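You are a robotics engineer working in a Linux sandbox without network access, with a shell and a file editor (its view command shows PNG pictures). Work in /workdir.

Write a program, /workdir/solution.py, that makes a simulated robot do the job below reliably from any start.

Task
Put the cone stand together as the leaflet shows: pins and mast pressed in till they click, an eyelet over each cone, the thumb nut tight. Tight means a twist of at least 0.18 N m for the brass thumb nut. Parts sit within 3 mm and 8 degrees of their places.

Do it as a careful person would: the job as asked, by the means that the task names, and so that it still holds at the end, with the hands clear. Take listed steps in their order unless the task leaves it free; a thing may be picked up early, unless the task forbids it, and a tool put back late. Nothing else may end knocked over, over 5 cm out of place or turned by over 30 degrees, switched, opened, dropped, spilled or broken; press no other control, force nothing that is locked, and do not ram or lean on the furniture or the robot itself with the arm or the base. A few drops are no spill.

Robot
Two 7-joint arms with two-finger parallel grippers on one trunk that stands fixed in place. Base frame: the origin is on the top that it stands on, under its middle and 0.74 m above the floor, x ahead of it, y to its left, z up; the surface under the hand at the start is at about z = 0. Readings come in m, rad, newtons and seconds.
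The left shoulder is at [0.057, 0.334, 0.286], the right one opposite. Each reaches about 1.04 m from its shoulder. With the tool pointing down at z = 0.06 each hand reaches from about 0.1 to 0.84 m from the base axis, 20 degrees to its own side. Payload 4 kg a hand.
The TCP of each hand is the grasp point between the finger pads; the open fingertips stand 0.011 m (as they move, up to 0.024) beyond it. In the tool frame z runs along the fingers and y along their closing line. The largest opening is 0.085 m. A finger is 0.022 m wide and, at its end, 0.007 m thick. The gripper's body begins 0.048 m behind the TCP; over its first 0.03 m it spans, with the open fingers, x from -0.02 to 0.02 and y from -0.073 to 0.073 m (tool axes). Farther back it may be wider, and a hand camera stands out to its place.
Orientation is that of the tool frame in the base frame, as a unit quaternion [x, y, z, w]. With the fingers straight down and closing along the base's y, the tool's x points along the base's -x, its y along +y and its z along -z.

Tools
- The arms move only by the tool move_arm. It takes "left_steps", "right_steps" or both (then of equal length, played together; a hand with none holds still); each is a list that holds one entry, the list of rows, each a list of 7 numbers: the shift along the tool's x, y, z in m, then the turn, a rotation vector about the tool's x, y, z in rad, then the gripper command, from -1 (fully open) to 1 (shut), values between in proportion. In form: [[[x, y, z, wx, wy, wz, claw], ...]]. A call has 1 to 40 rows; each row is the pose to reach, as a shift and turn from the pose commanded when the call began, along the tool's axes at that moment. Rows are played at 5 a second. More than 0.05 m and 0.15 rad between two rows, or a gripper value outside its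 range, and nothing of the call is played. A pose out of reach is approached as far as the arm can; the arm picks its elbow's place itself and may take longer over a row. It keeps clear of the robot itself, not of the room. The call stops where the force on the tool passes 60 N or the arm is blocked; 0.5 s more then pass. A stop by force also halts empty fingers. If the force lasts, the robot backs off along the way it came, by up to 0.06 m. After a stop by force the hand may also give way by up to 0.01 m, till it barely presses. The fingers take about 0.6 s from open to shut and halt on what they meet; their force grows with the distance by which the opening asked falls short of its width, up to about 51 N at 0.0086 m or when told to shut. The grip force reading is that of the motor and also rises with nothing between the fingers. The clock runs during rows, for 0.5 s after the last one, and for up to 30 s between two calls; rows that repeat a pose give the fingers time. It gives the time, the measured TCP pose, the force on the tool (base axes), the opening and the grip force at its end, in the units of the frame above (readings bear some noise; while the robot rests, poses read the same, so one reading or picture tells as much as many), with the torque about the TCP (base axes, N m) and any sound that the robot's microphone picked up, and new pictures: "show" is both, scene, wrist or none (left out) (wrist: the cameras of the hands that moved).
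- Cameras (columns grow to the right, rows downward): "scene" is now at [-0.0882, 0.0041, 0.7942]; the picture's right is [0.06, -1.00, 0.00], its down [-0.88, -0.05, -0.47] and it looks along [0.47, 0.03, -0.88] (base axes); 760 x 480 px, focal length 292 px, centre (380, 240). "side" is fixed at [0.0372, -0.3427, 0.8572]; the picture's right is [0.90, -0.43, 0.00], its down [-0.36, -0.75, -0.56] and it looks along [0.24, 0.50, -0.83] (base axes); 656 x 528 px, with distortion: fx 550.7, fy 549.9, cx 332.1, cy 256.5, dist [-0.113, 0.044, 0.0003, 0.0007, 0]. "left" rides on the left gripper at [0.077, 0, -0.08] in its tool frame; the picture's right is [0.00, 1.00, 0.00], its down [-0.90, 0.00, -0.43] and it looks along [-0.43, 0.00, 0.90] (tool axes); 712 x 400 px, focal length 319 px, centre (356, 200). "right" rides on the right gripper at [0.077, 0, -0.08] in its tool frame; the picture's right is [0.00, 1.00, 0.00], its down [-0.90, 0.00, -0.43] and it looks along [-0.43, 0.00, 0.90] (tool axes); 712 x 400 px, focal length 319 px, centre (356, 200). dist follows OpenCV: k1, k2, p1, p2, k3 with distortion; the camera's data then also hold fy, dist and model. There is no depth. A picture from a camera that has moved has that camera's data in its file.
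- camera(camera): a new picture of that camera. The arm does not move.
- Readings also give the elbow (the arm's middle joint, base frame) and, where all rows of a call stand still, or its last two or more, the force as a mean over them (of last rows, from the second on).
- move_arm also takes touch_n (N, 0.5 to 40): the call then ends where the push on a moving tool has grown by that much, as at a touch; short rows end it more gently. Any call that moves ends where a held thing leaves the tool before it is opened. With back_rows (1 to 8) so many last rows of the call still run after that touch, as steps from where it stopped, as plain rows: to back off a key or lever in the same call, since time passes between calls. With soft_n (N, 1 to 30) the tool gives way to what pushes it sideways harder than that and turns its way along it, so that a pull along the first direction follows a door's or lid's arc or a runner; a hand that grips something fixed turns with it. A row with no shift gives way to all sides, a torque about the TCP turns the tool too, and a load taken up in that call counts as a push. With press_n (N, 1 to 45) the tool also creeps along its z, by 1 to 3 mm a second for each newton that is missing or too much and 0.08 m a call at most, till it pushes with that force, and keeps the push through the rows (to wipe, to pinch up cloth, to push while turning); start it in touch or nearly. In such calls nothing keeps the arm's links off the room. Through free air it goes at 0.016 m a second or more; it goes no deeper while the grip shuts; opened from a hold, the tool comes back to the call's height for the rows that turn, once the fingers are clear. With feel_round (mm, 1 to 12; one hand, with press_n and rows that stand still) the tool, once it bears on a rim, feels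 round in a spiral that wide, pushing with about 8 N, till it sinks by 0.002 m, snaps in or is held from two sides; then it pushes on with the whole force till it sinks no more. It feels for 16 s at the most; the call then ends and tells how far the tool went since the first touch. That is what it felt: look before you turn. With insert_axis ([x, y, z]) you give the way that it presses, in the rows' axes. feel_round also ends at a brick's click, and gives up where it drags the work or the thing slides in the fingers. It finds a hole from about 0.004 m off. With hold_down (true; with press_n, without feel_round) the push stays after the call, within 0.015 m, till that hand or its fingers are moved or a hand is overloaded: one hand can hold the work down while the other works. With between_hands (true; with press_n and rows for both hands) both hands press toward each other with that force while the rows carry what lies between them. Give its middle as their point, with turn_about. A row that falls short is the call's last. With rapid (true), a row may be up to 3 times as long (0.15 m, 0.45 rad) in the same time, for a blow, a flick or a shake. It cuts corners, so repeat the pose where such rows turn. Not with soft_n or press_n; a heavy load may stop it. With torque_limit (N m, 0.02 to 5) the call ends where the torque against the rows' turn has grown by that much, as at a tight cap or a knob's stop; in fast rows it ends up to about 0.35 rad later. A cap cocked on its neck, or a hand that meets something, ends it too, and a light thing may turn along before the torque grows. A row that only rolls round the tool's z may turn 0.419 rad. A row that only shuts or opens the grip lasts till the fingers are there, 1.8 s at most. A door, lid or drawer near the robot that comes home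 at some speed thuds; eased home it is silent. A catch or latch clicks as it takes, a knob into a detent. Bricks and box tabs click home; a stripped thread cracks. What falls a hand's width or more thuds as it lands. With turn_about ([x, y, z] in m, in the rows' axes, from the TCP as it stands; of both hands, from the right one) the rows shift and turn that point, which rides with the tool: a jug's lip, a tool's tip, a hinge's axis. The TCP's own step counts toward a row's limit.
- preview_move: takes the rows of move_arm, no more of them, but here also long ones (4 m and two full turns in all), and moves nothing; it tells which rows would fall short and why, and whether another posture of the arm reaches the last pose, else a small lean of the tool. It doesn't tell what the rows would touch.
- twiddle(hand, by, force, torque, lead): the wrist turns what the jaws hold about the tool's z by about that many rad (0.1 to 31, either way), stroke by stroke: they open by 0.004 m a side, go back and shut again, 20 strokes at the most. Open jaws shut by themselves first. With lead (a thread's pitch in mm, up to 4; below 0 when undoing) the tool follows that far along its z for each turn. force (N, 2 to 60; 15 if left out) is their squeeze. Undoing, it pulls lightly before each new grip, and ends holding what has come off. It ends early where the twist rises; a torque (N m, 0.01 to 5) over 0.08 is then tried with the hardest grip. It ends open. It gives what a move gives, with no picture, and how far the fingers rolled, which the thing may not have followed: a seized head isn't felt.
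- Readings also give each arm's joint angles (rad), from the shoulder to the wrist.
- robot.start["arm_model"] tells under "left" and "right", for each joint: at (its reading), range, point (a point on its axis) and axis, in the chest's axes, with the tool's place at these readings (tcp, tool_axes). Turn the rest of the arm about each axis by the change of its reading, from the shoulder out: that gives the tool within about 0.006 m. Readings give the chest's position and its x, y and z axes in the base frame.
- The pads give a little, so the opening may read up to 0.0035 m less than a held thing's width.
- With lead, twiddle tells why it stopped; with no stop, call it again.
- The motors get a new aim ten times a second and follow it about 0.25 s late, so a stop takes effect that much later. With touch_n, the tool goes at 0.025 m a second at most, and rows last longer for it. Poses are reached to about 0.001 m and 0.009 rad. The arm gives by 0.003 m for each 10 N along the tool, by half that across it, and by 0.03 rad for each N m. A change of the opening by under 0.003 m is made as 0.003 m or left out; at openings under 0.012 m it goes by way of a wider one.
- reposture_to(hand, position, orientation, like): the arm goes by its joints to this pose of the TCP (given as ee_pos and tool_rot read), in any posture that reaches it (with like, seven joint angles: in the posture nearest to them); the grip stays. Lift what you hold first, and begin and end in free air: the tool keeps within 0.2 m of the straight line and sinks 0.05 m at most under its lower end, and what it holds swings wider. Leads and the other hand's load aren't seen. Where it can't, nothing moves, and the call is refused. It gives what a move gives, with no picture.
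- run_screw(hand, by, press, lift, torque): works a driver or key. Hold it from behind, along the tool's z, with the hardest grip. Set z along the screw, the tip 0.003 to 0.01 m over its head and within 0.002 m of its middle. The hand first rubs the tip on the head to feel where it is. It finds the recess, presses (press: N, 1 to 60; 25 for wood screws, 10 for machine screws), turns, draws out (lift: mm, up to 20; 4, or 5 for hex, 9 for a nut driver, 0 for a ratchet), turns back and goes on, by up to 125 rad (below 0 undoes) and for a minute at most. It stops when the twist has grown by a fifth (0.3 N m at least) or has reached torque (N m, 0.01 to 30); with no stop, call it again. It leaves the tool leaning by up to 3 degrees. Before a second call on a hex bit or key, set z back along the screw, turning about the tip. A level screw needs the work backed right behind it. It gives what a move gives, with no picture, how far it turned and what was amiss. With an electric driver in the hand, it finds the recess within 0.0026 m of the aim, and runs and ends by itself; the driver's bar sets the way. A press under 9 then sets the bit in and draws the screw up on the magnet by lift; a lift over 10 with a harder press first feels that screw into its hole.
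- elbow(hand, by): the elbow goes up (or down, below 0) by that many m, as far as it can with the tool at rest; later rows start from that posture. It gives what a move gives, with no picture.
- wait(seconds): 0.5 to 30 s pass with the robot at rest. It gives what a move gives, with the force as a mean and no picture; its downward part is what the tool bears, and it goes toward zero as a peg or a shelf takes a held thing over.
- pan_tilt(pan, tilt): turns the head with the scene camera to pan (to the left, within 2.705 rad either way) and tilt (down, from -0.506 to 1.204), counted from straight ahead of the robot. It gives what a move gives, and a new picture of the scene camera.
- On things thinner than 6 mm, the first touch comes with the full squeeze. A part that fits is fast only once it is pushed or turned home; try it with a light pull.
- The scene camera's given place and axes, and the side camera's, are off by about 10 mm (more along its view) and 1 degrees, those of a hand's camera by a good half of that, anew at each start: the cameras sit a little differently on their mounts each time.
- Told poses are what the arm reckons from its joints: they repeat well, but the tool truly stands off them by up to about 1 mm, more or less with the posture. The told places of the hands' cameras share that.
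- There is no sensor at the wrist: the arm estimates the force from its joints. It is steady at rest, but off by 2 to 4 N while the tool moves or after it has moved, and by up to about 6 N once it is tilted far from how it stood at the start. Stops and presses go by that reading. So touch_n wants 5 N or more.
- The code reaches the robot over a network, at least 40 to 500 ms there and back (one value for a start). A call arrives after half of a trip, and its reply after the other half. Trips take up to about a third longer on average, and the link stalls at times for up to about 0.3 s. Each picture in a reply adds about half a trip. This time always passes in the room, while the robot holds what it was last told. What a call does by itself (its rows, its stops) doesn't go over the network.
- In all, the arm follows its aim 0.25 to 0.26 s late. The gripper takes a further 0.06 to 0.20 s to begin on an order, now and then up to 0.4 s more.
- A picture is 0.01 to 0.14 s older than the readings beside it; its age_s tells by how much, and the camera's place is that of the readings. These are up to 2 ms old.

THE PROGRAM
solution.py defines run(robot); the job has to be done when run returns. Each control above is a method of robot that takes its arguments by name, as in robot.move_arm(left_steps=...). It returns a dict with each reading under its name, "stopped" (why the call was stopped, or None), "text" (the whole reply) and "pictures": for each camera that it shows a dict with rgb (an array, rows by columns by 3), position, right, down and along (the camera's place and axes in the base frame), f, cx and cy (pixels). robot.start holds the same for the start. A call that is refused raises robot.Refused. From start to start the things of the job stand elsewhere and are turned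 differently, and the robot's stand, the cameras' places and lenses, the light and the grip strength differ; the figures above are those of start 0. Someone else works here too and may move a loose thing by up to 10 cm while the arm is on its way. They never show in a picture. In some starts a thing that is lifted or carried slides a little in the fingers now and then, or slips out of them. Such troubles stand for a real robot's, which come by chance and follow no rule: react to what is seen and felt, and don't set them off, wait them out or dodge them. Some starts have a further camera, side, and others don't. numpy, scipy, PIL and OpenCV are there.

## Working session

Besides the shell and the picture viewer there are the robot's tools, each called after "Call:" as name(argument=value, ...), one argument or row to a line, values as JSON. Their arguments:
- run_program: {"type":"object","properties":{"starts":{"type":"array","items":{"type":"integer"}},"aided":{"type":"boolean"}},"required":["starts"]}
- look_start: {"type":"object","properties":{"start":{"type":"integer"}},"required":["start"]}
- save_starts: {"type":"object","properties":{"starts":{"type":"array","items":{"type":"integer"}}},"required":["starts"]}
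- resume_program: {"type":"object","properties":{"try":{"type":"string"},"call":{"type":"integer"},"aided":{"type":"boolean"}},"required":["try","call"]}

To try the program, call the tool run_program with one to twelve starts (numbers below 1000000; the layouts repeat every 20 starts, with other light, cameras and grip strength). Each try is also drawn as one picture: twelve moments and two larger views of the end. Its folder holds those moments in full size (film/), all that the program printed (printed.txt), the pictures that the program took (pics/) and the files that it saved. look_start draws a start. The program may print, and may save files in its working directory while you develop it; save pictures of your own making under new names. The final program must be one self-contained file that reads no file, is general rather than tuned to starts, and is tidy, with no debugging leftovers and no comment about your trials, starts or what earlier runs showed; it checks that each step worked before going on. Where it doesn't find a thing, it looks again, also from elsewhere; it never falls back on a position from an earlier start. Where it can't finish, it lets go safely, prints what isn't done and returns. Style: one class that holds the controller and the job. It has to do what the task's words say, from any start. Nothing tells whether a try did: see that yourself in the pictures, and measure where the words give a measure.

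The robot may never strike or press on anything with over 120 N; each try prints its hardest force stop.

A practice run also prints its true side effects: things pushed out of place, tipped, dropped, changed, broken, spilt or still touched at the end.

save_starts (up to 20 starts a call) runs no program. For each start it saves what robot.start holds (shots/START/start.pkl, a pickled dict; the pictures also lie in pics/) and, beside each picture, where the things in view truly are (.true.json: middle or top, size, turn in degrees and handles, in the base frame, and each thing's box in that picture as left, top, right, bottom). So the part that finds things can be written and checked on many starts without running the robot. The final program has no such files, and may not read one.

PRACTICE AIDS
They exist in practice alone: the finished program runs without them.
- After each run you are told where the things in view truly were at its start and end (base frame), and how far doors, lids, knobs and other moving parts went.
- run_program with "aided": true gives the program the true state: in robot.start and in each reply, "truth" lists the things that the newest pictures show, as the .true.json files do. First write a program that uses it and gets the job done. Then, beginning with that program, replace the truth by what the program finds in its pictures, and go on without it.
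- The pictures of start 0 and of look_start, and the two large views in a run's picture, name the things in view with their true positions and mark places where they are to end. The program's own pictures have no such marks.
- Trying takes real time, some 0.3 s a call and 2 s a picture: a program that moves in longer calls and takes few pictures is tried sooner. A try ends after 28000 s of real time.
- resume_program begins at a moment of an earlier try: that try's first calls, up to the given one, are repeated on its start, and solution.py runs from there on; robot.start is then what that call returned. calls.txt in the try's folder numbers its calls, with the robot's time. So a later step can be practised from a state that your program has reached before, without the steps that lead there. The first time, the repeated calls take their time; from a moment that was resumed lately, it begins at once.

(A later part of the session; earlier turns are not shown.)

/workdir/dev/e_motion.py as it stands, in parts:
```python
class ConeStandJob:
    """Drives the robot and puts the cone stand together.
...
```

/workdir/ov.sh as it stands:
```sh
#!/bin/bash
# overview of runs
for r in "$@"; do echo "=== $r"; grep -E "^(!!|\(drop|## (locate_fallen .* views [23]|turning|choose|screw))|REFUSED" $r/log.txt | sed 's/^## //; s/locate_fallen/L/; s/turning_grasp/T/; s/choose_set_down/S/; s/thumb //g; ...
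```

```bash
cd /workdir && cat dev/g_job.py
```

```text
    # ------------------------------------------------------------ taking a part

    def seat_stance(self, hand, name, grip):
        """The best way for a hand with this grip to put the part in its place."""
        part, turns = STEPS[name], turns_of(self.seat_of(name), STEPS[name].sides)
        rise = part.entry - part.seat[2, 3] + 0.04
        poses = np.array([turn @ grip for turn in turns])
        costs = -0.6 * np.clip(((self.place_of("base")[:3, 3] - poses[:, :3, 3]) * poses[:, :3, 0]).sum(1) / 0.055, -1, 0)
        if name == "thumb nut":
            costs = np.abs(solve(self.arms[hand], poses, 0)[0][:, 6] - 1.0 * self.arms[hand].axes[6, 2])
        return self.stance(hand, poses, hand_balls(part.opening), (name, other_hand(hand)), (0, rise / 2, max(rise, 0.09)), costs)

    def grasp_stance(self, hand, name, poses, opening, costs):
        costs = costs + 10 * np.abs(poses[:, 2, 1]) + 1.5 * (hand not in self.mounts) + 1.0 * (hand != self.busy)
        return self.stance(hand, poses, hand_balls(opening), (name, other_hand(hand)), (0, 0.03, 0.07, 0.12), costs)

    def fitting_grasp(self, name):
        """The hand and the grip that suit both the place where the part is and where it goes."""
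        part, plans = STEPS[name], []
        for tilt in (0, 0.25, -0.25, 0.4, -0.4, 0.5, -0.5):
            if abs(tilt) > part.most_tilt or cheapest(plans).cost < 4:
                break
            grip = fitting_grip(part, tilt)
            poses = np.array(turns_of(self.place_of(name), part.sides)) @ grip
            poses = poses[(np.abs(poses[:, 2, 1]) * (part.top - part.tips) < 8 * MM) & (poses[:, 2, 2] < -0.57)]
            for hand in HANDS if len(poses) else ():
                plan = self.grasp_stance(hand, name, poses, part.opening, 20 * abs(tilt))
                if plan.cost < np.inf:
                    seat = self.seat_stance(hand, name, grip)
                    plans.append(changed(plan, cost=plan.cost + seat.cost, seat=seat, grip=grip, width=part.width, opening=part.opening))
        return cheapest(plans)

    def turning_grasp(self, name):
        """Any pinch that the part's place leaves room for, with the tool as nearly along the part as may be."""
        part, obstacles, plans = STEPS[name], self.obstacles(), []
        turns = [turn for turn in turns_of(self.place_of(name), part.sides) if abs(turn[2, 1]) < 0.27]
        for rank, hold in enumerate(part.holds):
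            opening, options = hold[2] + 2 * FINGER_ROOM, []
            spheres = hand_balls(opening)
            for turn, leaning in product(turns[::1 + len(turns) // 13], (0, 0.3, -0.3, 0.6, -0.6, 0.8, -0.8, 0.95, -0.95)):
                tilt = wrap(np.arctan2(turn[2, 0], turn[2, 2]) + leaning)
                grips = np.array([pinch(hold, tilt, spot) for spot in PAD_SPOTS])
                placed = carried_balls(turn @ grips, spheres)
                gaps = np.min([gap_to_table(placed), *[gap_to_body(placed, *body, 0.01) for body in obstacles]], 0)
                options += [Rec(grip=grips[i], pose=turn @ grips[i], cost=10 * abs(tilt) + 0.4 * i + rank)
                            for i in np.flatnonzero(gaps > 1.3 * MM)[:1]]
            for hand in HANDS if options else ():
                plan = self.grasp_stance(hand, name, np.array([option.pose for option in options]), opening,
                                         np.array([option.cost for option in options]))
                if plan.cost < np.inf:
                    plans.append(changed(plan, seat=None, grip=options[plan.index].grip, width=hold[2], opening=opening))
        return cheapest(plans)

    def overlap(self, name, tool, opening):
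        """How far the tool has to rise till its fingertips are level with the part's top."""
        tips = carry(tool, [(x, 0, tip_depth(opening)) for x in (-0.011, 0.011)])
        return carry(self.place_of(name), STEPS[name].body.corners)[:, 2].max() - tips[:, 2].min()

    def close_in(self, name, plan):
        """Comes down over the part, looking on the way. Gives the grasp, or None if the part isn't there."""
        hand, grasp = plan.hand, plan.pose
        self.travel(hand, shifted(grasp, 0.12 * UP), plan.swivel, plan.opening)
        for _ in range(2):
            if self.spot(name, self.look(hand)) is None and name not in self.fallen:
                return None
            grasp = min((turn @ plan.grip for turn in turns_of(self.place_of(name), STEPS[name].sides)),
                        key=lambda pose: distance(pose, plan.pose))
            if distance(grasp, plan.pose) > (0.02 if plan.seat else 4 * MM):
                return None
            self.reach(hand, shifted(grasp, max(self.overlap(name, grasp, plan.width) + 0.012, 0.035) * UP))
        return grasp

    def pick(self, name):
        """Shuts a hand on the part; gives the plan, which has a seat if the grip is one for fitting."""
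        for _ in range(7):
            self.find(name)
            plan = self.fitting_grasp(name)
            if plan.cost == np.inf and not self.begun(name):
                plan = self.turning_grasp(name)
            if plan.cost == np.inf:
                self.shunned = []
                self.lose(name)
                raise RuntimeError(f"neither hand can take the {name}")
            hand = plan.hand
            self.make_room(hand, [posture for stance in (plan, plan.seat) if stance for posture in stance.joints[[0, -1]]])
            if hand not in self.mounts:
                self.calibrate(hand)
                continue
            grasp = self.close_in(name, plan)
            if grasp is not None:
                break
        else:
            raise RuntimeError(f"the {name} is never where it was seen")
        self.lower(hand, grasp)
        if distance(self.tool(hand), grasp) < 3 * MM:
            self.set_fingers(hand, 0)
        excess = self.state[hand + "_width"] - plan.width
        by_corners = name == "mast" and MM < excess < 0.45 * plan.width
        if abs(excess) > 2.2 * MM + 0.07 * plan.width and not by_corners:
            self.set_fingers(hand, plan.opening)
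            self.shunned.append((hand, grasp))
            self.lose(name)
            raise RuntimeError(f"the fingers didn't get hold of the {name}")
        inside = inverse(self.tool(hand)) @ grasp @ inverse(plan.grip)
        inside[1, 3] = 0
        self.things[name] = Rec(on=hand, pose=inside, lost=False, width=plan.width)
        return changed(plan, seat=None) if by_corners else plan

    def lift_out(self, hand, name):
        """Lifts the held part straight up, clear of whatever it stands in or on."""
        place = self.place_of(name)
        at_seat = norm((place - self.seat_of(name))[:2, 3]) < 0.01
        self.rise(hand, max(0.055, at_seat * (STEPS[name].entry + 0.03 - place[2, 3])))

    def take(self, name):
        """Gets the part into a grip for fitting, by turning it in stages if it lies wrong. Gives the hand."""
        for _ in range(7):
            plan = self.pick(name)
            if not (plan.seat and self.begun(name)):
                self.lift_out(plan.hand, name)
            if plan.seat:
                return plan.hand
            self.set_aside(plan.hand, name)
        raise RuntimeError(f"the {name} can't be got the right way up")

    # ------------------------------------------------------------ putting a part down

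    def free_spots(self):
        """A few places on the table with room round them, near the base."""
        places = carry(self.place_of("leaflet"), [(x, y, 0) for x in np.linspace(-0.27, 0.3, 20) for y in np.linspace(-0.57, -0.18, 14)])
        room = np.min([*[gap_to_body(low_points(places), *body, 0.2) for body in self.obstacles()],
                       *[norm(places[:, :2] - arm.points[0, :2]) - 0.12 for arm in self.arms.values()]], 0)
        costs = 40 * np.clip(0.13 - room, 0, 1) + 30 * np.clip(0.2 - places[:, 0], 0, 1) + 4 * norm(places - self.place_of("base")[:3, 3])
        spots = []
        for _ in range(5):
            spots.append(Rec(place=places[costs.argmin()], cost=costs.min()))
            costs[norm(places - spots[-1].place) < 0.08] = np.inf
        return spots

    def choose_set_down(self, hand, name):
        """Where and how to put the held part down: as nearly upright as the grip allows, and handy to take again."""
        part, thing, spots = STEPS[name], self.things[name], self.free_spots()
        grip, spheres, without = inverse(thing.pose), hand_balls(thing.width + 2 * FINGER_ROOM), (other_hand(hand),)
        for degrees, gap, way in product(part.set_downs, (0, 3 * MM), (1, -1)):
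            rest = shifted(resting(part.body, way * degrees), gap * UP)
            if (rest @ grip)[2, 2] > -0.5 or gap_to_table(carried_balls((rest @ grip)[None], spheres))[0] < 1.3 * MM:
                continue
            rests = np.array([upright(spot.place, yaw) @ rest for spot in spots for yaw in YAWS])
            again = pinch(part.holds[0], -way * np.radians(max(degrees - 45, 0)), (0, -0.02))
            later = np.min([self.stance(hand, rests @ turn, spheres, without).each for turn in turns_of(again, 2)], 0)
            costs = np.repeat([spot.cost for spot in spots], len(YAWS)) + np.minimum(later, 10)
            plan = self.stance(hand, rests @ grip, spheres, without, (0, 0.04, 0.1), costs)
            if plan.cost < np.inf:
                return changed(plan, rest=rests[plan.index])
        raise RuntimeError(f"there is no room to put the {name} down")

    def set_aside(self, hand, name):
        """Puts the held part down on the table and looks how it has come to rest."""
        thing = self.things[name]
        for _ in range(3):
            plan = self.choose_set_down(hand, name)
            self.make_room(hand, plan.joints[[0, -1]])
            self.travel(hand, shifted(plan.pose, 0.04 * UP), plan.swivel)
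            self.measure_load(name, self.look(hand))
            goal = plan.rest @ inverse(thing.pose)
            if distance(goal, plan.pose) < 2.5 * MM:
                break
        self.reach(hand, shifted(goal, 0.02 * UP))
        self.lower(hand, goal)
        self.let_go(hand, name, thing.width + 2 * FINGER_ROOM)
        self.fallen.add(name)
        self.call("wait", seconds=2)
        self.inspect(name, self.place_of(name))

    def let_go(self, hand, name, opening):
        """Opens the fingers and takes them up clear of the part."""
        self.things[name] = Rec(on=None, pose=self.place_of(name), lost=False, seen_by=hand)
        self.set_fingers(hand, opening)
        self.rise(hand, self.overlap(name, self.tool(hand), opening) + 0.025)

    # ------------------------------------------------------------ fitting a part

    def doubt(self, name, reason):
        """Has a step done over for this reason, but only the first time that it comes up."""
        if (name, reason) not in self.doubts:
            self.doubts.add((name, reason))
            raise RuntimeError(reason)

    def line_up(self, hand, name):
        """Brings the held part to just over its place, measuring both in the hand's camera."""
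        part, thing = STEPS[name], self.things[name]
        rise = part.entry - part.seat[2, 3]
        for _ in range(5):
            self.find("base")
            plan = self.seat_stance(hand, name, inverse(thing.pose))
            if plan.cost == np.inf:
                raise RuntimeError(f"the {hand} hand can't bring the {name} to its place")
            self.make_room(hand, plan.joints[[0, -1]])
            self.travel(hand, shifted(plan.pose, (rise + 0.04) * UP), plan.swivel)
            self.lower(hand, shifted(plan.pose, (rise + 0.02) * UP))
            for attempt in range(5):
                view = self.look(hand)
                if self.spot("base", view) is None:
                    break
                if not self.measure_load(name, view):
                    self.doubt(name, f"the {name} doesn't show in the fingers as it should")
                if slant(thing.pose) > part.most_tilt:
                    raise RuntimeError(f"the {name} has swung in the fingers")
                goal = min((turn @ inverse(thing.pose) for turn in turns_of(self.seat_of(name), part.sides)),
                           key=lambda pose: distance(pose, plan.pose))
                if distance(goal, plan.pose) > 0.04:
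                    break
                goal = shifted(goal, (rise + 7 * MM) * UP)
                near = attempt > 0 and distance(self.tool(hand), goal) < 2 * MM
                self.lower(hand, goal)
                if near:
                    return
        raise RuntimeError(f"the {name} couldn't be lined up with its place")

    def height_over_seat(self, name):
        return self.place_of(name)[2, 3] - STEPS[name].seat[2, 3]

    def sink(self, hand, force):
        """Lets the held part down till it bears; tells whether a click was heard."""
        for _ in range(10):
            before = self.tool(hand)[2, 3]
            if self.press(hand, force):
                return True
            if before - self.tool(hand)[2, 3] < 0.7 * MM:
                break
        return False

    def stir(self, hand, radius):
        """Presses lightly while circling, so that a part that is caught on an edge drops in."""
        angle = np.linspace(0, 6 * np.pi, 36)
        level = radius * np.sin(angle / 6)[:, None] * np.c_[np.cos(angle), np.sin(angle), 0 * angle]
        return self.press(hand, 6, np.c_[level @ self.tool(hand)[:3, :3], np.zeros((36, 3))])

    def set_in(self, hand, name):
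        """Gets the lined-up part into or onto its counterpart; tells whether it clicked already."""
        part = STEPS[name]
        force = 16 if part.clicks else 7
        if part.entry - part.seat[2, 3] > 0.03:
            self.lower(hand, shifted(self.tool(hand), (2 * MM - self.height_over_seat(name)) * UP))
        heard = self.sink(hand, 7) or (part.clicks and self.sink(hand, force))
        for coax in (lambda: self.stir(hand, 1.2 * MM), lambda: self.stir(hand, 2.5 * MM),
                     lambda: self.press(hand, 10, np.zeros((2, 6)), feel_round=5), None):
            if heard or self.place_of(name)[2, 3] < part.inside:
                return heard
            self.measure_load(name, self.look(hand))
            if self.begun(name):
                return False
            if coax is None or norm((self.place_of(name) - self.seat_of(name))[:2, 3]) > 5 * MM:
                raise RuntimeError(f"the {name} doesn't go in")
            heard = coax() or self.sink(hand, force)

    def press_home(self, hand):
        """Presses harder and harder till the click; tells whether it came."""
        if any(self.sink(hand, force) for force in (30, 45)):
            return True
        self.press(hand, 45, np.zeros((3, 6)))
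        return clicked(self.glide(hand, shifted(self.tool(hand), -0.022 * UP), MM))

    def screw_down(self, hand):
        """Runs the nut down its stud and tightens it; gives the largest twist that was felt."""
        self.things["thumb nut"] = Rec(on="base", pose=STEPS["thumb nut"].seat, lost=False)
        self.aims.pop(hand, None)
        lowest = self.tool(hand)[2, 3] - 9 * MM
        for _ in range(6):
            stopped = self.call("twiddle", hand=hand, by=31, force=25, torque=0.25, lead=1.0)["stopped"]
            if "twist" in (stopped or "") or self.tool(hand)[2, 3] < lowest:
                break
        twists, opening = [], STEPS["thumb nut"].width + 0.01
        self.set_fingers(hand, opening)
        stroke = np.linspace(0, 1, 13)[1:, None] * [0, 0, 0, 0, 0, 0.7]
        if self.joints(hand)[6] * self.arms[hand].axes[6, 2] < -1.9:
            self.play(hand, -stroke[3::4])
        while len(twists) < 2 or (max(twists) < 0.22 and len(twists) < 6):
            self.set_fingers(hand, 0)
            loaded = self.play(hand, stroke)[hand + "_moment"][2]
            self.set_fingers(hand, opening)
            twists.append(loaded - self.state[hand + "_moment"][2])
            self.play(hand, -stroke[3::4])
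        return max(twists)

    def put_in(self, name):
        """Takes the part to its place, makes it fast and lets go; tells whether a click was heard."""
        part = STEPS[name]
        hand = self.things[name].on if self.things[name].on in HANDS else self.take(name)
        if not self.begun(name):
            self.line_up(hand, name)
        heard = self.set_in(hand, name)
        if part.clicks:
            heard = heard or self.press_home(hand)
            self.press(hand, 3)
            if not heard:
                self.doubt(name, "no click was heard")
        twist = self.screw_down(hand) if name == "thumb nut" else np.inf
        self.let_go(hand, name, part.opening)
        if twist < 0.2:
            self.lose(name)
            raise RuntimeError(f"the twist rose to only {twist:.2f} N m")
        return heard

    def fit(self, name):
        """One go at a step. A cone or the bar that has dropped into its place needs no more than a look."""
        if self.things[name].on not in HANDS:
            self.find(name)
        settled = self.things[name].on not in HANDS and self.begun(name) and not STEPS[name].clicks and name != "thumb nut"
        heard = not settled and self.put_in(name)
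        if not self.seen_in_place(name, 0.35 if heard else 0.5) or self.height_over_seat(name) > 3 * MM:
            raise RuntimeError(f"the {name} doesn't show in its place")

    # ------------------------------------------------------------ the job

    def recover(self, name, keep):
        """After a go that went wrong: gets the hand into free air. It keeps the part only if asked to and its grip is good."""
        hand, part = self.busy, STEPS[name]
        if self.things[name].on in HANDS:
            hand = self.things[name].on
            good = self.measure_load(name, self.look(hand)) and slant(self.things[name].pose) < part.most_tilt
            if self.begun(name):
                self.let_go(hand, name, part.opening)
                self.lose(name)
            else:
                self.lift_out(hand, name)
                if not (keep and good and self.things[name].width == part.width):
                    self.set_aside(hand, name)
        elif hand is not None:
            if self.claw[hand] == 1 and self.state[hand + "_width"] > 3 * MM:
                self.set_fingers(hand, self.state[hand + "_width"] + 2 * FINGER_ROOM)
            self.rise(hand, np.clip((0.28 if name == "mast" else 0.15) - self.tool(hand)[2, 3], 0.04, 0.28))
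            self.call("wait", seconds=3)

    def complete(self, name):
        """Does a step, with several goes if need be."""
        self.shunned, self.decoys = [], []
        for go in range(14):
            try:
                if go:
                    self.recover(name, keep=go % 2 == 1)
                return self.fit(name)
            except RuntimeError as trouble:
                print(f"{name.capitalize()}: {trouble}.")
        raise RuntimeError(f"the {name} couldn't be fitted")

    def withdraw(self):
        """Puts down whatever a hand still holds, and takes the hand that was at work up and away."""
        for hand in HANDS:
            for name in self.riders(hand):
                with suppress(RuntimeError, LookupError):
                    self.recover(name, keep=False)
            for name in self.riders(hand):
                with suppress(RuntimeError):
                    self.lower(hand, shifted(self.tool(hand), -carry(self.place_of(name), STEPS[name].body.corners)[:, 2].min() * UP))
                    self.let_go(hand, name, self.things[name].width + 2 * FINGER_ROOM)
        if self.busy is not None:
            with suppress(RuntimeError):
                self.rise(self.busy, 0.08)

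    def run(self):
        undone = list(STEPS)
        try:
            self.survey()
            while undone:
                self.complete(undone[0])
                undone.pop(0)
        except (RuntimeError, LookupError) as trouble:
            print(f"Giving up: {trouble}.")
        self.withdraw()
        print("Not fitted: " + ", ".join(undone) + "." if undone else "The cone stand is put together.")
```

```bash
cd /workdir && cat dev/tail_dev.py dev/tail_drop.py lib.py
```

```text
import pickle, sys, time, traceback


class Spy:
    """Development only: logs calls and saves pictures."""
    def __init__(self, robot):
        self.r, self.start, self.Refused, self.n, self.k = robot, robot.start, robot.Refused, 0, 0
        self.log = open("log.txt", "w", buffering=1)
        self.job = None
        self.cpu = time.process_time()

    def stack(self):
        skip = ("run", "call", "wrapped", "stack", "<module>", "play", "<genexpr>", "<lambda>", "_run_code", "_run_module_as_main", "fit", "complete", "put_in", "noted", "look_from", "glide")
        return [f.name for f in traceback.extract_stack() if f.name not in skip][-5:]

    def __getattr__(self, name):
        def wrapped(**kw):
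            self.k += 1
            cpu = time.process_time() - self.cpu
            try:
                rep = getattr(self.r, name)(**kw)
            except self.Refused as e:
                print(self.k, name, "REFUSED", e, kw, file=self.log)
                raise
            self.cpu = time.process_time()
            st = "/".join(self.stack())
            if name in ("camera", "pan_tilt"):
                cam = kw.get("camera", "scene")
                self.n += 1
                pic = dict(rep["pictures"][cam])
                pic["rgb"] = cv2.imencode(".png", np.ascontiguousarray(pic["rgb"], np.uint8))[1]
                job = self.job
                self.truth = rep.get("truth")
                pickle.dump(dict(pic=pic, camera=cam, state={k: v for k, v in job.state.items() if k not in ("pictures", "truth", "text")},
                                 truth=rep.get("truth"), tag=st, things={k: vars(v) for k, v in job.things.items()}, mounts=job.mounts,
                                 extra=dict(head_error=job.head_error, table_end=job.table_end, fallen=job.fallen, decoys=job.decoys), call=self.k),
                            open(f"shot{self.n:03d}.pkl", "wb"))
                print(self.k, f"cpu {cpu:.1f} shot", self.n, cam, st, file=self.log)
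                return rep
            h = kw.get("hand") or ("left" if "left_steps" in kw else "right" if "right_steps" in kw else self.job.busy or "left")
            opts = {k: v for k, v in kw.items() if k in ("press_n", "touch_n", "feel_round")}
            extra = [l for l in rep["text"].splitlines() if not l.startswith(("left", "right", "chest", "head", "time", "pictures", "truth"))]
            like = ""
            if "like" in kw:
                like = f"dq {np.abs(np.array(kw['like']) - rep[h + '_joint angles']).max():.2f} q {np.round(rep[h + '_joint angles'], 1).tolist()}"
            print(self.k, f"t {rep['time']:.0f} cpu {cpu:.1f}", st, name, h[0], opts or "", rep[h + "_ee_pos"], "w", rep[h + "_width"], "F", rep[h + "_contact_force"], like, " | ".join(extra)[:260], file=self.log)
            return rep
        return wrapped


KEY = {"first pin": "spool pin", "second pin": "spool pin", "red cone": "red thread", "gold cone": "gold thread", "mast": "square mast", "guide bar": "guide bar", "thumb nut": "thumb nut"}


def against_truth(job, name, pose):
    c = carry(pose, STEPS[name].body.middle)
    ts = [t for t in getattr(job.robot, "truth", None) or [] if KEY[name] in t["name"]]
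    out = f"at {(c * 1e3).round().astype(int).tolist()} lean {np.degrees(lean(pose)):.0f}"
    if ts:
        t = min(ts, key=lambda t: norm(c - t["centre"]))
        out += f"/{t['tilt']} err {((c - t['centre']) * 1e3).round(1).tolist()}"
    return out


def note(method, tell):
    plain = getattr(ConeStandJob, method)

    def noted(self, *a, **k):
        out = plain(self, *a, **k)
        print("##", method, tell(self, out, *a), file=self.robot.log)
        return out
    setattr(ConeStandJob, method, noted)


def tell_plan(j, p, *a):
    if p.cost == np.inf:
        return f"{a} none"
    return f"{a} {p.hand} cost {p.cost:.1f} tool lean {np.degrees(np.pi - lean(p.pose)):.0f} cam {p.pose[2, 0]:.1f}" + (
        f" slant {np.degrees(slant(p.grip)):.0f} tcp {(p.grip[:3, 3] * 1e3).round().tolist()}" if hasattr(p, "grip") else f" rest {np.degrees(lean(p.rest)):.0f}")


note("locate_fallen", lambda j, f, n, vs, r: f"{n} views {len(vs)} score {f.score:.2f} " + (against_truth(j, n, f.pose) if f.score else ""))
note("measure_load", lambda j, ok, n, v: f"{n} {ok} slant {np.degrees(slant(j.things[n].pose)):.1f} " + against_truth(j, n, j.place_of(n)))
note("measure_seated", lambda j, f, n, v: f"{n} sup {f.support:.2f} dz {(f.pose - j.seat_of(n))[2, 3] * 1e3:.1f} " + against_truth(j, n, f.pose))
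note("fitting_grasp", tell_plan)
note("turning_grasp", tell_plan)
note("choose_set_down", tell_plan)
note("screw_down", lambda j, t, h: f"twist {t:.2f}")
plain_print = print


def run(robot):
    global print
    spy = Spy(robot)

    def print(*a, **k):
        if "file" not in k:
            plain_print("!!", *a, file=spy.log)
            a = (*a, f"[{spy.k}]")
        plain_print(*a, **k)
    pickle.dump({k: v for k, v in robot.start.items()}, open("start.pkl", "wb"))
    spy.job = ConeStandJob(spy)
    spy.job.run()


# Development only: each of these parts is let fall once, somewhere on its way.
TO_DROP = set(DROP_LIST)
plain_posture, plain_travel, plain_line_up = ConeStandJob.take_posture, ConeStandJob.travel, ConeStandJob.line_up


def let_fall(self, hand, name):
    TO_DROP.discard(name)
    self.drop_mode = None
    print(f"(drop {name} at {(self.middle_of(name) - self.place_of('base')[:3, 3]).round(3).tolist()} from the base)", file=self.robot.log)
    self.set_fingers(hand, self.state[hand + "_width"] + 0.008)
    self.set_fingers(hand, 0)
    self.check_load(hand)


def line_up(self, hand, name):
    rng = np.random.default_rng(int(abs(self.state["time"] * 1000 + self.place_of("base")[0, 3] * 1e6)))
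    self.drop_mode = None
    if name in TO_DROP:
        self.drop_mode = Rec(hand=hand, name=name, kind=rng.choice(["lift", "way", "hover"], p=[0.15, 0.6, 0.25]), f=rng.uniform(0.3, 1.0), off=rng.uniform(-0.012, 0.012, 3) * [1, 1, 0])
        if self.drop_mode.kind == "lift":
            let_fall(self, hand, name)
    plain_line_up(self, hand, name)


def take_posture(self, hand, posture, halvings=3):
    d = getattr(self, "drop_mode", None)
    if d and d.hand == hand and d.kind == "way" and halvings == 3:
        plain_posture(self, hand, self.joints(hand) + d.f * (posture - self.joints(hand)), 2)
        let_fall(self, hand, d.name)
    return plain_posture(self, hand, posture, halvings)


def travel(self, hand, goal, swivel, opening=None):
    plain_travel(self, hand, goal, swivel, opening)
    d = getattr(self, "drop_mode", None)
    if d and d.hand == hand and d.kind == "hover":
        self.reach(hand, shifted(goal, d.off))
        let_fall(self, hand, d.name)


ConeStandJob.take_posture, ConeStandJob.travel, ConeStandJob.line_up = take_posture, travel, line_up
"""offline helpers for the current solution.py (dev build)"""
import sys,time,glob,pickle
src=open('/workdir/solution.py').read()
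exec(src[:src.index('import pickle, sys, time, traceback')])
from ds import files,load
from dev.u import grid
np.set_printoptions(precision=2,suppress=True,linewidth=200)
KEY = {"first pin": "spool pin", "second pin": "spool pin", "red cone": "red thread", "gold cone": "gold thread", "mast": "square mast", "guide bar": "guide bar", "thumb nut": "thumb nut"}
def setup(run):
    st=pickle.load(open(run+'/start.pkl','rb'));j=ConeStandJob(Rec(start=st));return j
def shot(run,n): return load(f'{run}/shot{n:03d}.pkl')
def at(j,s):
    j.state.update(s['state']);j.things={k:Rec(**v) for k,v in s['things'].items()}
    j.mounts=s['mounts'];j.head_error=s['extra']['head_error'];j.table_end=s['extra']['table_end'];j.fallen=set(s['extra'].get('fallen',()));j.decoys=[]
    return j.view_of(s['camera'],s['pic'])
def truth_of(s,name,near=None):
    ts=[t for t in s['truth'] or [] if KEY[name] in t['name']]
    return min(ts,key=lambda t:0 if near is None else norm(near-t['centre'])) if ts else None
def draw(v,rgb,items,z=3,pad=15):
    im=cv2.resize((255*(rgb/255.)**.7).astype(np.uint8),None,fx=z,fy=z,interpolation=cv2.INTER_CUBIC);al=[]
    for body,pose in items:
        m=match_edges(v,body,pose,1.5)
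        if m is None: continue
        p=project(v,carry(pose,m.points));al.append(p)
        for q,o,s in zip((p+.5)*z-.5,m.offset,m.strength): cv2.circle(im,(int(q[0]*16),int(q[1]*16)),16,(0,255,255) if abs(o)<.7 and s>.3 else (255,0,255),-1,cv2.LINE_AA,4)
    if not al: return im[:10,:10]
    al=np.vstack(al);a=np.maximum(al.min(0)-pad,0).astype(int)*z;b=(al.max(0)+pad).astype(int)*z
    return im[a[1]:b[1],a[0]:b[0]]
```

```bash
cd /workdir && cat > dev/head.py <<'EOF'
"""Puts the cone stand together: two pins, two cones, the mast, the guide bar and the thumb nut.

Things are found by their colours and measured by fitting the edges of small solid models to the
pictures. Each hand's camera is first calibrated on the base. A part is measured again in the
fingers over its place, let in by feel, and looked at once it is let go. One that has slipped out
is sought, stood up in stages and fitted again.
"""
EOF
cat > dev/tail.py <<'EOF'


def run(robot):
    ConeStandJob(robot).run()
EOF
./ov.sh runs/016_start30 runs/016_start32 | cut -c1-125 | head -150
```

```text
=== runs/016_start30
(drop first pin at [0.031, 0.138, 0.147] from the base)
!! First pin: the first pin slipped out of the fingers.
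L first pin score 0.79 at [117, 191, 13] lean 106/105 err [-0.8, -0.5, -0.4]
T ('first pin',) right cost 13.5 tl 54 cam 0.8 slant 51 tcp [-17.0, 0.0, 45.0]
!! First pin: the right hand has no free way.
T ('first pin',) right cost 14.7 tl 46 cam -0.7 slant 60 tcp [18.0, 0.0, 42.0]
S ('right', 'first pin') right cost 3.5 tl 25 cam 0.4 rest 34
L first pin score 0.78 at [395, -3, 32] lean 34/35 err [-0.8, -0.2, 0.7]
(drop second pin at [0.115, 0.168, 0.112] from the base)
!! Second pin: the second pin slipped out of the fingers.
L second pin score 0.87 at [350, 240, 57] lean 0/0 err [-0.5, -0.2, -0.3]
(drop red cone at [-0.009, -0.024, 0.156] from the base)
!! Red cone: the red cone slipped out of the fingers.
L red cone score 0.82 at [155, -29, 17] lean 97/97 err [0.2, -0.3, 0.5]
T ('red cone',) left cost 18.5 tl 34 cam -0.6 slant 63 tcp [12.0, 0.0, 40.0]
T ('red cone',) left cost 14.7 tl 46 cam 0.7 slant 51 tcp [-13.0, 0.0, 44.0]
S ('left', 'red cone') left cost 5.1 tl 51 cam -0.8 rest 0
S ('left', 'red cone') left cost 3.8 tl 51 cam -0.8 rest 0
L red cone score 0.81 at [215, -97, 33] lean 0/0 err [-0.8, -1.3, 0.0]
(drop gold cone at [0.073, -0.189, 0.13] from the base)
!! Gold cone: the gold cone slipped out of the fingers.
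L gold cone score 0.80 at [368, -19, 17] lean 97/97 err [0.4, -0.8, 0.5]
T ('gold cone',) left cost 12.1 tl 46 cam 0.7 slant 51 tcp [-13.0, 0.0, 44.0]
S ('left', 'gold cone') left cost 3.3 tl 51 cam -0.8 rest 0
273 reposture_to REFUSED it found no way there; nothing moved {'hand': 'left', 'position': [0.3441616535704826, -0.1733318137
!! Gold cone: the gold cone slipped out of the fingers.
L gold cone score 0.74 at [421, -186, 17] lean 97/97 err [-0.2, -0.9, 0.5]
T ('gold cone',) right cost 17.4 tl 17 cam 0.3 slant 80 tcp [-13.0, 0.0, 36.0]
S ('right', 'gold cone') right cost 3.6 tl 17 cam 0.3 rest 97
S ('right', 'gold cone') right cost 2.2 tl 3 cam -0.1 rest 97
L gold cone score 0.83 at [338, -185, 17] lean 97/97 err [-0.5, -0.2, 0.5]
T ('gold cone',) right cost 11.8 tl 46 cam -0.7 slant 51 tcp [13.0, 0.0, 44.0]
S ('right', 'gold cone') right cost 2.1 tl 51 cam 0.8 rest 0
L gold cone score 0.82 at [308, -185, 33] lean 0/0 err [-0.0, -1.4, 0.0]
(drop mast at [-0.007, 0.008, 0.168] from the base)
!! Mast: the mast doesn't show in the fingers as it should.
S ('left', 'mast') left cost 2.0 tl 0 cam 0.0 rest 0
!! Mast: the left hand fell short of its aim.
S ('left', 'mast') left cost 1.6 tl 42 cam 0.7 rest 0
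S ('left', 'mast') left cost 1.5 tl 42 cam 0.7 rest 0
S ('left', 'mast') left cost 1.5 tl 36 cam 0.6 rest 0
L mast score 0.77 at [334, -226, 6] lean 90/90 err [-1.7, -1.4, -0.0]
T ('mast',) right cost 14.0 tl 54 cam 0.8 slant 36 tcp [-19.0, 0.0, 118.0]
S ('right', 'mast') right cost 1.6 tl 36 cam -0.6 rest 0
L mast score 0.62 at [332, -218, 93] lean 0/0 err [-0.5, -1.4, 0.1]
(drop guide bar at [-0.071, -0.296, 0.06] from the base)
!! Guide bar: the guide bar slipped out of the fingers.
L guide bar score 0.42 at [153, -236, 8] lean 30/90 err [-0.3, -0.9, -2.2]
L guide bar score 0.46 at [153, -236, 9] lean 33/90 err [-0.2, -0.5, -1.4]
T ('guide bar',) none
!! Guide bar: neither hand can take the guide bar.
L guide bar score 0.33 at [152, -237, 5] lean 0/90 err [-1.1, -1.8, -5.5]
L guide bar score 0.43 at [152, -236, 8] lean 28/90 err [-0.6, -1.3, -2.0]
T ('guide bar',) none
!! Guide bar: neither hand can take the guide bar.
L guide bar score 0.43 at [153, -236, 8] lean 31/90 err [-0.3, -1.0, -2.5]
L guide bar score 0.34 at [150, -237, 4] lean 0/90 err [-2.7, -1.6, -5.5]
L guide bar score 0.41 at [152, -236, 8] lean 26/90 err [-0.8, -1.4, -2.3]
T ('guide bar',) none
!! Guide bar: neither hand can take the guide bar.
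L guide bar score 0.42 at [153, -236, 8] lean 30/90 err [-0.2, -1.0, -2.2]
L guide bar score 0.37 at [150, -236, 5] lean 0/90 err [-2.7, -1.1, -5.5]
L guide bar score 0.43 at [152, -236, 8] lean 30/90 err [-0.5, -1.1, -2.3]
T ('guide bar',) none
!! Guide bar: neither hand can take the guide bar.
L guide bar score 0.41 at [152, -236, 8] lean 26/90 err [-0.5, -1.5, -2.3]
L guide bar score 0.42 at [153, -235, 9] lean 34/90 err [-0.3, -0.1, -1.3]
L guide bar score 0.42 at [152, -236, 7] lean 27/90 err [-0.7, -1.2, -2.5]
T ('guide bar',) none
!! Guide bar: neither hand can take the guide bar.
L guide bar score 0.43 at [153, -236, 8] lean 29/90 err [-0.2, -0.9, -1.8]
L guide bar score 0.41 at [153, -235, 9] lean 34/90 err [-0.3, -0.2, -0.8]
L guide bar score 0.41 at [153, -236, 8] lean 32/90 err [-0.4, -0.5, -2.4]
T ('guide bar',) none
!! Guide bar: neither hand can take the guide bar.
L guide bar score 0.42 at [153, -236, 8] lean 31/90 err [-0.1, -0.9, -2.2]
L guide bar score 0.36 at [151, -238, 5] lean 0/90 err [-2.0, -3.0, -5.5]
L guide bar score 0.41 at [152, -236, 8] lean 27/90 err [-0.6, -1.2, -2.2]
T ('guide bar',) none
!! Guide bar: neither hand can take the guide bar.
L guide bar score 0.44 at [152, -236, 8] lean 29/90 err [-0.6, -1.0, -2.1]
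L guide bar score 0.37 at [150, -237, 5] lean 0/90 err [-2.9, -2.1, -5.5]
L guide bar score 0.43 at [152, -236, 8] lean 27/90 err [-0.7, -1.3, -2.1]
T ('guide bar',) none
!! Guide bar: neither hand can take the guide bar.
L guide bar score 0.41 at [152, -237, 8] lean 26/90 err [-0.7, -1.6, -2.3]
L guide bar score 0.35 at [150, -237, 4] lean 0/90 err [-2.7, -1.5, -5.5]
L guide bar score 0.43 at [153, -236, 8] lean 29/90 err [-0.5, -1.1, -2.3]
T ('guide bar',) none
!! Guide bar: neither hand can take the guide bar.
L guide bar score 0.42 at [152, -236, 8] lean 28/90 err [-0.6, -1.2, -1.9]
L guide bar score 0.41 at [152, -236, 8] lean 29/90 err [-1.1, -0.6, -1.6]
L guide bar score 0.40 at [153, -235, 8] lean 32/90 err [-0.5, -0.5, -2.1]
L guide bar score 0.37 at [152, -237, 5] lean 0/90 err [-1.1, -1.6, -5.5]
L guide bar score 0.42 at [152, -236, 7] lean 28/90 err [-0.7, -1.4, -2.6]
T ('guide bar',) none
!! Guide bar: neither hand can take the guide bar.
L guide bar score 0.43 at [152, -236, 8] lean 29/90 err [-0.5, -1.2, -2.2]
L guide bar score 0.36 at [151, -238, 5] lean 0/90 err [-2.0, -2.9, -5.5]
L guide bar score 0.40 at [152, -236, 7] lean 30/90 err [-0.7, -0.7, -3.2]
T ('guide bar',) none
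!! Guide bar: neither hand can take the guide bar.
L guide bar score 0.43 at [153, -236, 8] lean 29/90 err [-0.4, -1.1, -2.1]
L guide bar score 0.35 at [152, -237, 4] lean 0/90 err [-0.9, -1.8, -5.5]
L guide bar score 0.41 at [152, -236, 8] lean 27/90 err [-0.7, -1.1, -2.3]
T ('guide bar',) none
!! Guide bar: neither hand can take the guide bar.
L guide bar score 0.43 at [153, -236, 8] lean 30/90 err [-0.4, -1.0, -1.9]
L guide bar score 0.37 at [150, -237, 5] lean 0/90 err [-3.0, -1.9, -5.5]
L guide bar score 0.44 at [153, -236, 7] lean 31/90 err [-0.4, -0.7, -2.5]
T ('guide bar',) none
!! Guide bar: neither hand can take the guide bar.
!! Giving up: the guide bar couldn't be fitted.
!! Not fitted: guide bar, nut.
=== runs/016_start32
(drop first pin at [-0.045, -0.021, 0.161] from the base)
!! First pin: the first pin slipped out of the fingers.
L first pin score 0.76 at [257, -8, 58] lean 0/0 err [0.1, -0.1, -0.9]
!! Second pin: the second pin slipped out of the fingers.
(drop second pin at [0.046, 0.03, 0.048] from the base)
L second pin score 0.71 at [464, -15, 13] lean 106/105 err [-0.2, 0.2, -0.4]
T ('second pin',) right cost 20.5 tl 17 cam 0.3 slant 88 tcp [-18.0, 0.0, 37.0]
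S ('right', 'second pin') right cost 6.7 tl 17 cam 0.3 rest 106
L second pin score 0.79 at [417, 152, 13] lean 106/105 err [-0.4, -0.3, 0.6]
T ('second pin',) right cost 14.8 tl 54 cam 0.8 slant 51 tcp [-17.0, 0.0, 45.0]
S ('right', 'second pin') right cost 3.8 tl 17 cam -0.3 rest 34
L second pin score 0.84 at [207, 90, 32] lean 34/35 err [-0.7, 0.1, 0.7]
(drop red cone at [-0.125, -0.045, 0.152] from the base)
!! Red cone: the red cone slipped out of the fingers.
L red cone score 0.80 at [120, -43, 17] lean 97/97 err [0.7, -0.4, 0.5]
T ('red cone',) right cost 20.3 tl 0 cam -0.0 slant 97 tcp [-13.0, 0.0, 32.0]
S ('right', 'red cone') right cost 6.3 tl 0 cam -0.0 rest 97
!! Red cone: the red cone slipped out of the fingers.
L red cone score 0.72 at [159, -102, 17] lean 97/97 err [0.5, -0.7, 0.5]
T ('red cone',) right cost 13.6 tl 46 cam 0.7 slant 51 tcp [-13.0, 0.0, 44.0]
S ('right', 'red cone') right cost 7.1 tl 51 cam -0.8 rest 0
!! Red cone: the right hand has no free way.
S ('right', 'red cone') right cost 7.3 tl 51 cam -0.8 rest 0
!! Red cone: the right hand has no free way.
S ('right', 'red cone') right cost 8.0 tl 51 cam -0.8 rest 0
!! Red cone: the right hand has no free way.
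S ('right', 'red cone') right cost 7.9 tl 51 cam -0.8 rest 0
!! Red cone: the right hand has no free way.
S ('right', 'red cone') right cost 8.6 tl 51 cam -0.8 rest 0
!! Red cone: the right hand has no free way.
S ('right', 'red cone') right cost 8.9 tl 51 cam -0.8 rest 0
L red cone score 0.83 at [418, -28, 33] lean 0/0 err [-0.3, -0.5, 0.0]
(drop gold cone at [0.05, 0.023, 0.157] from the base)
!! Gold cone: the gold cone slipped out of the fingers.
```

```bash
cd /workdir && ./ov.sh runs/016_start32 | cut -c1-125 | tail -n +29 | uniq | head -50; echo; ./ov.sh runs/016_start34 | cut -c1-125 | head -70
```

```text
!! Red cone: the right hand has no free way.
S ('right', 'red cone') right cost 8.6 tl 51 cam -0.8 rest 0
!! Red cone: the right hand has no free way.
S ('right', 'red cone') right cost 8.9 tl 51 cam -0.8 rest 0
L red cone score 0.83 at [418, -28, 33] lean 0/0 err [-0.3, -0.5, 0.0]
(drop gold cone at [0.05, 0.023, 0.157] from the base)
!! Gold cone: the gold cone slipped out of the fingers.
L gold cone score 0.12 at [349, 68, 59] lean 95/26 err [9.2, 34.7, -47.0]
L gold cone score 0.16 at [378, 39, 24] lean 85/26 err [37.5, 6.3, -82.1]
L gold cone score 0.13 at [320, 5, 60] lean 173/114 err [-23.8, 3.8, 26.2]
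L gold cone score 0.64 at [344, 0, 34] lean 113/114 err [0.2, -0.7, 0.3]
T ('gold cone',) right cost 20.9 tl 56 cam 0.8 slant 59 tcp [-12.0, 0.0, 41.0]
S ('right', 'gold cone') right cost 4.0 tl 45 cam -0.7 rest 15
369 reposture_to REFUSED it found no way there; nothing moved {'hand': 'right', 'position': [0.21311815648067214, -0.12677298
L gold cone score 0.80 at [213, -126, 33] lean 0/0 err [-0.8, -0.6, 0.0]
(drop mast at [0.014, 0.125, 0.212] from the base)
!! Mast: the mast slipped out of the fingers.
L mast score 0.61 at [317, 138, 93] lean 0/0 err [-0.5, -0.7, 0.1]
!! Guide bar: the guide bar slipped out of the fingers.
L guide bar score 0.48 at [353, -257, 8] lean 33/90 err [-1.0, 0.1, -1.6]
T ('guide bar',) none
!! Guide bar: neither hand can take the guide bar.
L guide bar score 0.43 at [353, -258, 5] lean 0/90 err [-0.9, -1.3, -5.5]
L guide bar score 0.34 at [353, -258, 5] lean 0/90 err [-1.0, -1.0, -5.5]
L guide bar score 0.33 at [353, -258, 5] lean 0/90 err [-0.9, -1.0, -5.5]
L guide bar score 0.41 at [353, -256, 8] lean 31/90 err [-0.9, 0.5, -2.4]
T ('guide bar',) none
!! Guide bar: neither hand can take the guide bar.
L guide bar score 0.38 at [353, -258, 9] lean 25/90 err [-0.6, -0.8, -1.2]
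L guide bar score 0.32 at [353, -258, 5] lean 0/90 err [-0.8, -0.8, -5.5]
L guide bar score 0.36 at [355, -257, 8] lean 16/90 err [1.3, -0.0, -1.6]
T ('guide bar',) none
!! Guide bar: neither hand can take the guide bar.
L guide bar score 0.33 at [353, -258, 5] lean 0/90 err [-1.0, -0.7, -5.5]
L guide bar score 0.32 at [353, -258, 5] lean 0/90 err [-1.0, -1.1, -5.5]
L guide bar score 0.42 at [354, -257, 10] lean 19/90 err [0.2, -0.1, 0.1]
T ('guide bar',) none
!! Guide bar: neither hand can take the guide bar.
L guide bar score 0.39 at [354, -259, 9] lean 30/90 err [-0.3, -1.5, -1.1]
L guide bar score 0.34 at [353, -258, 5] lean 0/90 err [-1.1, -0.9, -5.5]
!! Guide bar: the fingers didn't get hold of the guide bar.
L guide bar score 0.47 at [353, -258, 9] lean 30/90 err [-0.9, 0.3, -1.4]
T ('guide bar',) none
!! Guide bar: neither hand can take the guide bar.
L guide bar score 0.43 at [353, -258, 5] lean 0/90 err [-1.0, -0.4, -5.5]
L guide bar score 0.37 at [354, -258, 9] lean 25/90 err [-0.0, 0.1, -1.1]
L guide bar score 0.40 at [353, -259, 9] lean 32/90 err [-0.6, -0.7, -1.0]
T ('guide bar',) none
!! Guide bar: neither hand can take the guide bar.
L guide bar score 0.47 at [353, -258, 9] lean 31/90 err [-0.8, 0.3, -1.3]

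=== runs/016_start34
(drop first pin at [0.004, -0.014, 0.137] from the base)
!! First pin: the first pin slipped out of the fingers.
L first pin score 0.80 at [286, -157, 13] lean 106/105 err [-0.4, -0.6, -0.4]
T ('first pin',) right cost 17.3 tl 54 cam 0.8 slant 51 tcp [-17.0, 0.0, 45.0]
T ('first pin',) right cost 14.7 tl 54 cam 0.8 slant 51 tcp [-17.0, 0.0, 45.0]
S ('right', 'first pin') right cost 1.7 tl 17 cam -0.3 rest 34
L first pin score 0.84 at [210, 135, 32] lean 34/35 err [-0.4, 0.2, 0.6]
(drop second pin at [0.039, 0.034, 0.098] from the base)
!! Second pin: the second pin doesn't show in the fingers as it should.
S ('right', 'second pin') right cost 2.0 tl 11 cam 0.2 rest 34
!! Second pin: the right hand fell short of its aim.
S ('right', 'second pin') right cost 1.9 tl 11 cam 0.2 rest 34
L second pin score 0.93 at [222, 160, 32] lean 34/34 err [-0.2, -0.1, 0.7]
(drop red cone at [0.099, -0.029, 0.153] from the base)
!! Red cone: the red cone slipped out of the fingers.
L red cone score 0.72 at [227, -299, 17] lean 97/97 err [-0.7, -0.0, 0.5]
T ('red cone',) left cost 21.2 tl 0 cam -0.0 slant 97 tcp [-13.0, 0.0, 32.0]
S ('left', 'red cone') left cost 3.9 tl 0 cam -0.0 rest 97
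L red cone score 0.77 at [210, 140, 17] lean 97/97 err [-0.7, -0.4, 0.5]
T ('red cone',) left cost 10.5 tl 54 cam 0.8 slant 43 tcp [-15.0, 0.0, 44.0]
S ('left', 'red cone') left cost 2.3 tl 43 cam -0.7 rest 0
237 reposture_to REFUSED it found no way there; nothing moved {'hand': 'left', 'position': [0.20301168125599695, 0.1268090446
L red cone score 0.87 at [210, 140, 33] lean 0/0 err [-0.7, -0.8, 0.0]
(drop gold cone at [0.11, -0.017, 0.143] from the base)
!! Gold cone: the gold cone slipped out of the fingers.
L gold cone score 0.72 at [381, -129, 17] lean 97/97 err [-0.5, 0.1, 0.5]
T ('gold cone',) right cost 13.6 tl 46 cam 0.7 slant 51 tcp [-13.0, 0.0, 44.0]
S ('right', 'gold cone') right cost 4.1 tl 51 cam -0.8 rest 0
L gold cone score 0.83 at [209, 139, 33] lean 0/0 err [-0.2, -0.8, 0.0]
(drop mast at [-0.001, 0.009, 0.168] from the base)
!! Mast: the mast has swung in the fingers.
S ('left', 'mast') left cost 2.9 tl 39 cam 0.6 rest 0
S ('left', 'mast') left cost 2.9 tl 34 cam 0.6 rest 0
S ('left', 'mast') left cost 2.9 tl 34 cam 0.6 rest 0
L mast score 0.82 at [292, -190, 3] lean 90/90 err [-0.4, -0.8, -3.5]
T ('mast',) none
!! Mast: neither hand can take the mast.
L mast score 0.81 at [291, -189, 3] lean 90/90 err [-0.6, 0.1, -3.2]
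T ('mast',) none
!! Mast: neither hand can take the mast.
L mast score 0.77 at [291, -190, 6] lean 90/90 err [-0.7, -0.9, -0.0]
T ('mast',) left cost 13.9 tl 46 cam -0.7 slant 44 tcp [21.0, 0.0, 145.0]
S ('left', 'mast') left cost 3.1 tl 44 cam 0.7 rest 0
L mast score 0.61 at [284, -194, 92] lean 0/0 err [-0.6, -0.4, -1.2]
(drop guide bar at [-0.01, -0.008, 0.241] from the base)
!! Guide bar: the guide bar slipped out of the fingers.
L guide bar score 0.84 at [108, -56, 12] lean 6/173 err [-0.6, -0.3, 0.7]
T ('guide bar',) none
!! Guide bar: neither hand can take the guide bar.
L guide bar score 0.51 at [108, -57, 8] lean 5/173 err [-0.5, -0.5, -2.6]
T ('guide bar',) none
!! Guide bar: neither hand can take the guide bar.
L guide bar score 0.73 at [109, -56, 12] lean 7/173 err [-0.3, -0.1, 0.5]
T ('guide bar',) none
!! Guide bar: neither hand can take the guide bar.
L guide bar score 0.52 at [108, -57, 8] lean 4/173 err [-0.7, -0.6, -2.7]
T ('guide bar',) none
!! Guide bar: neither hand can take the guide bar.
L guide bar score 0.52 at [108, -56, 9] lean 6/173 err [-0.6, -0.5, -2.3]
T ('guide bar',) none
!! Guide bar: neither hand can take the guide bar.
L guide bar score 0.51 at [108, -57, 7] lean 4/173 err [-0.9, -0.6, -3.5]
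T ('guide bar',) none
!! Guide bar: neither hand can take the guide bar.
L guide bar score 0.51 at [108, -57, 8] lean 7/173 err [-0.6, -0.8, -2.7]
T ('guide bar',) none
!! Guide bar: neither hand can take the guide bar.
L guide bar score 0.51 at [108, -56, 7] lean 4/173 err [-1.0, -0.5, -3.6]
T ('guide bar',) none
```

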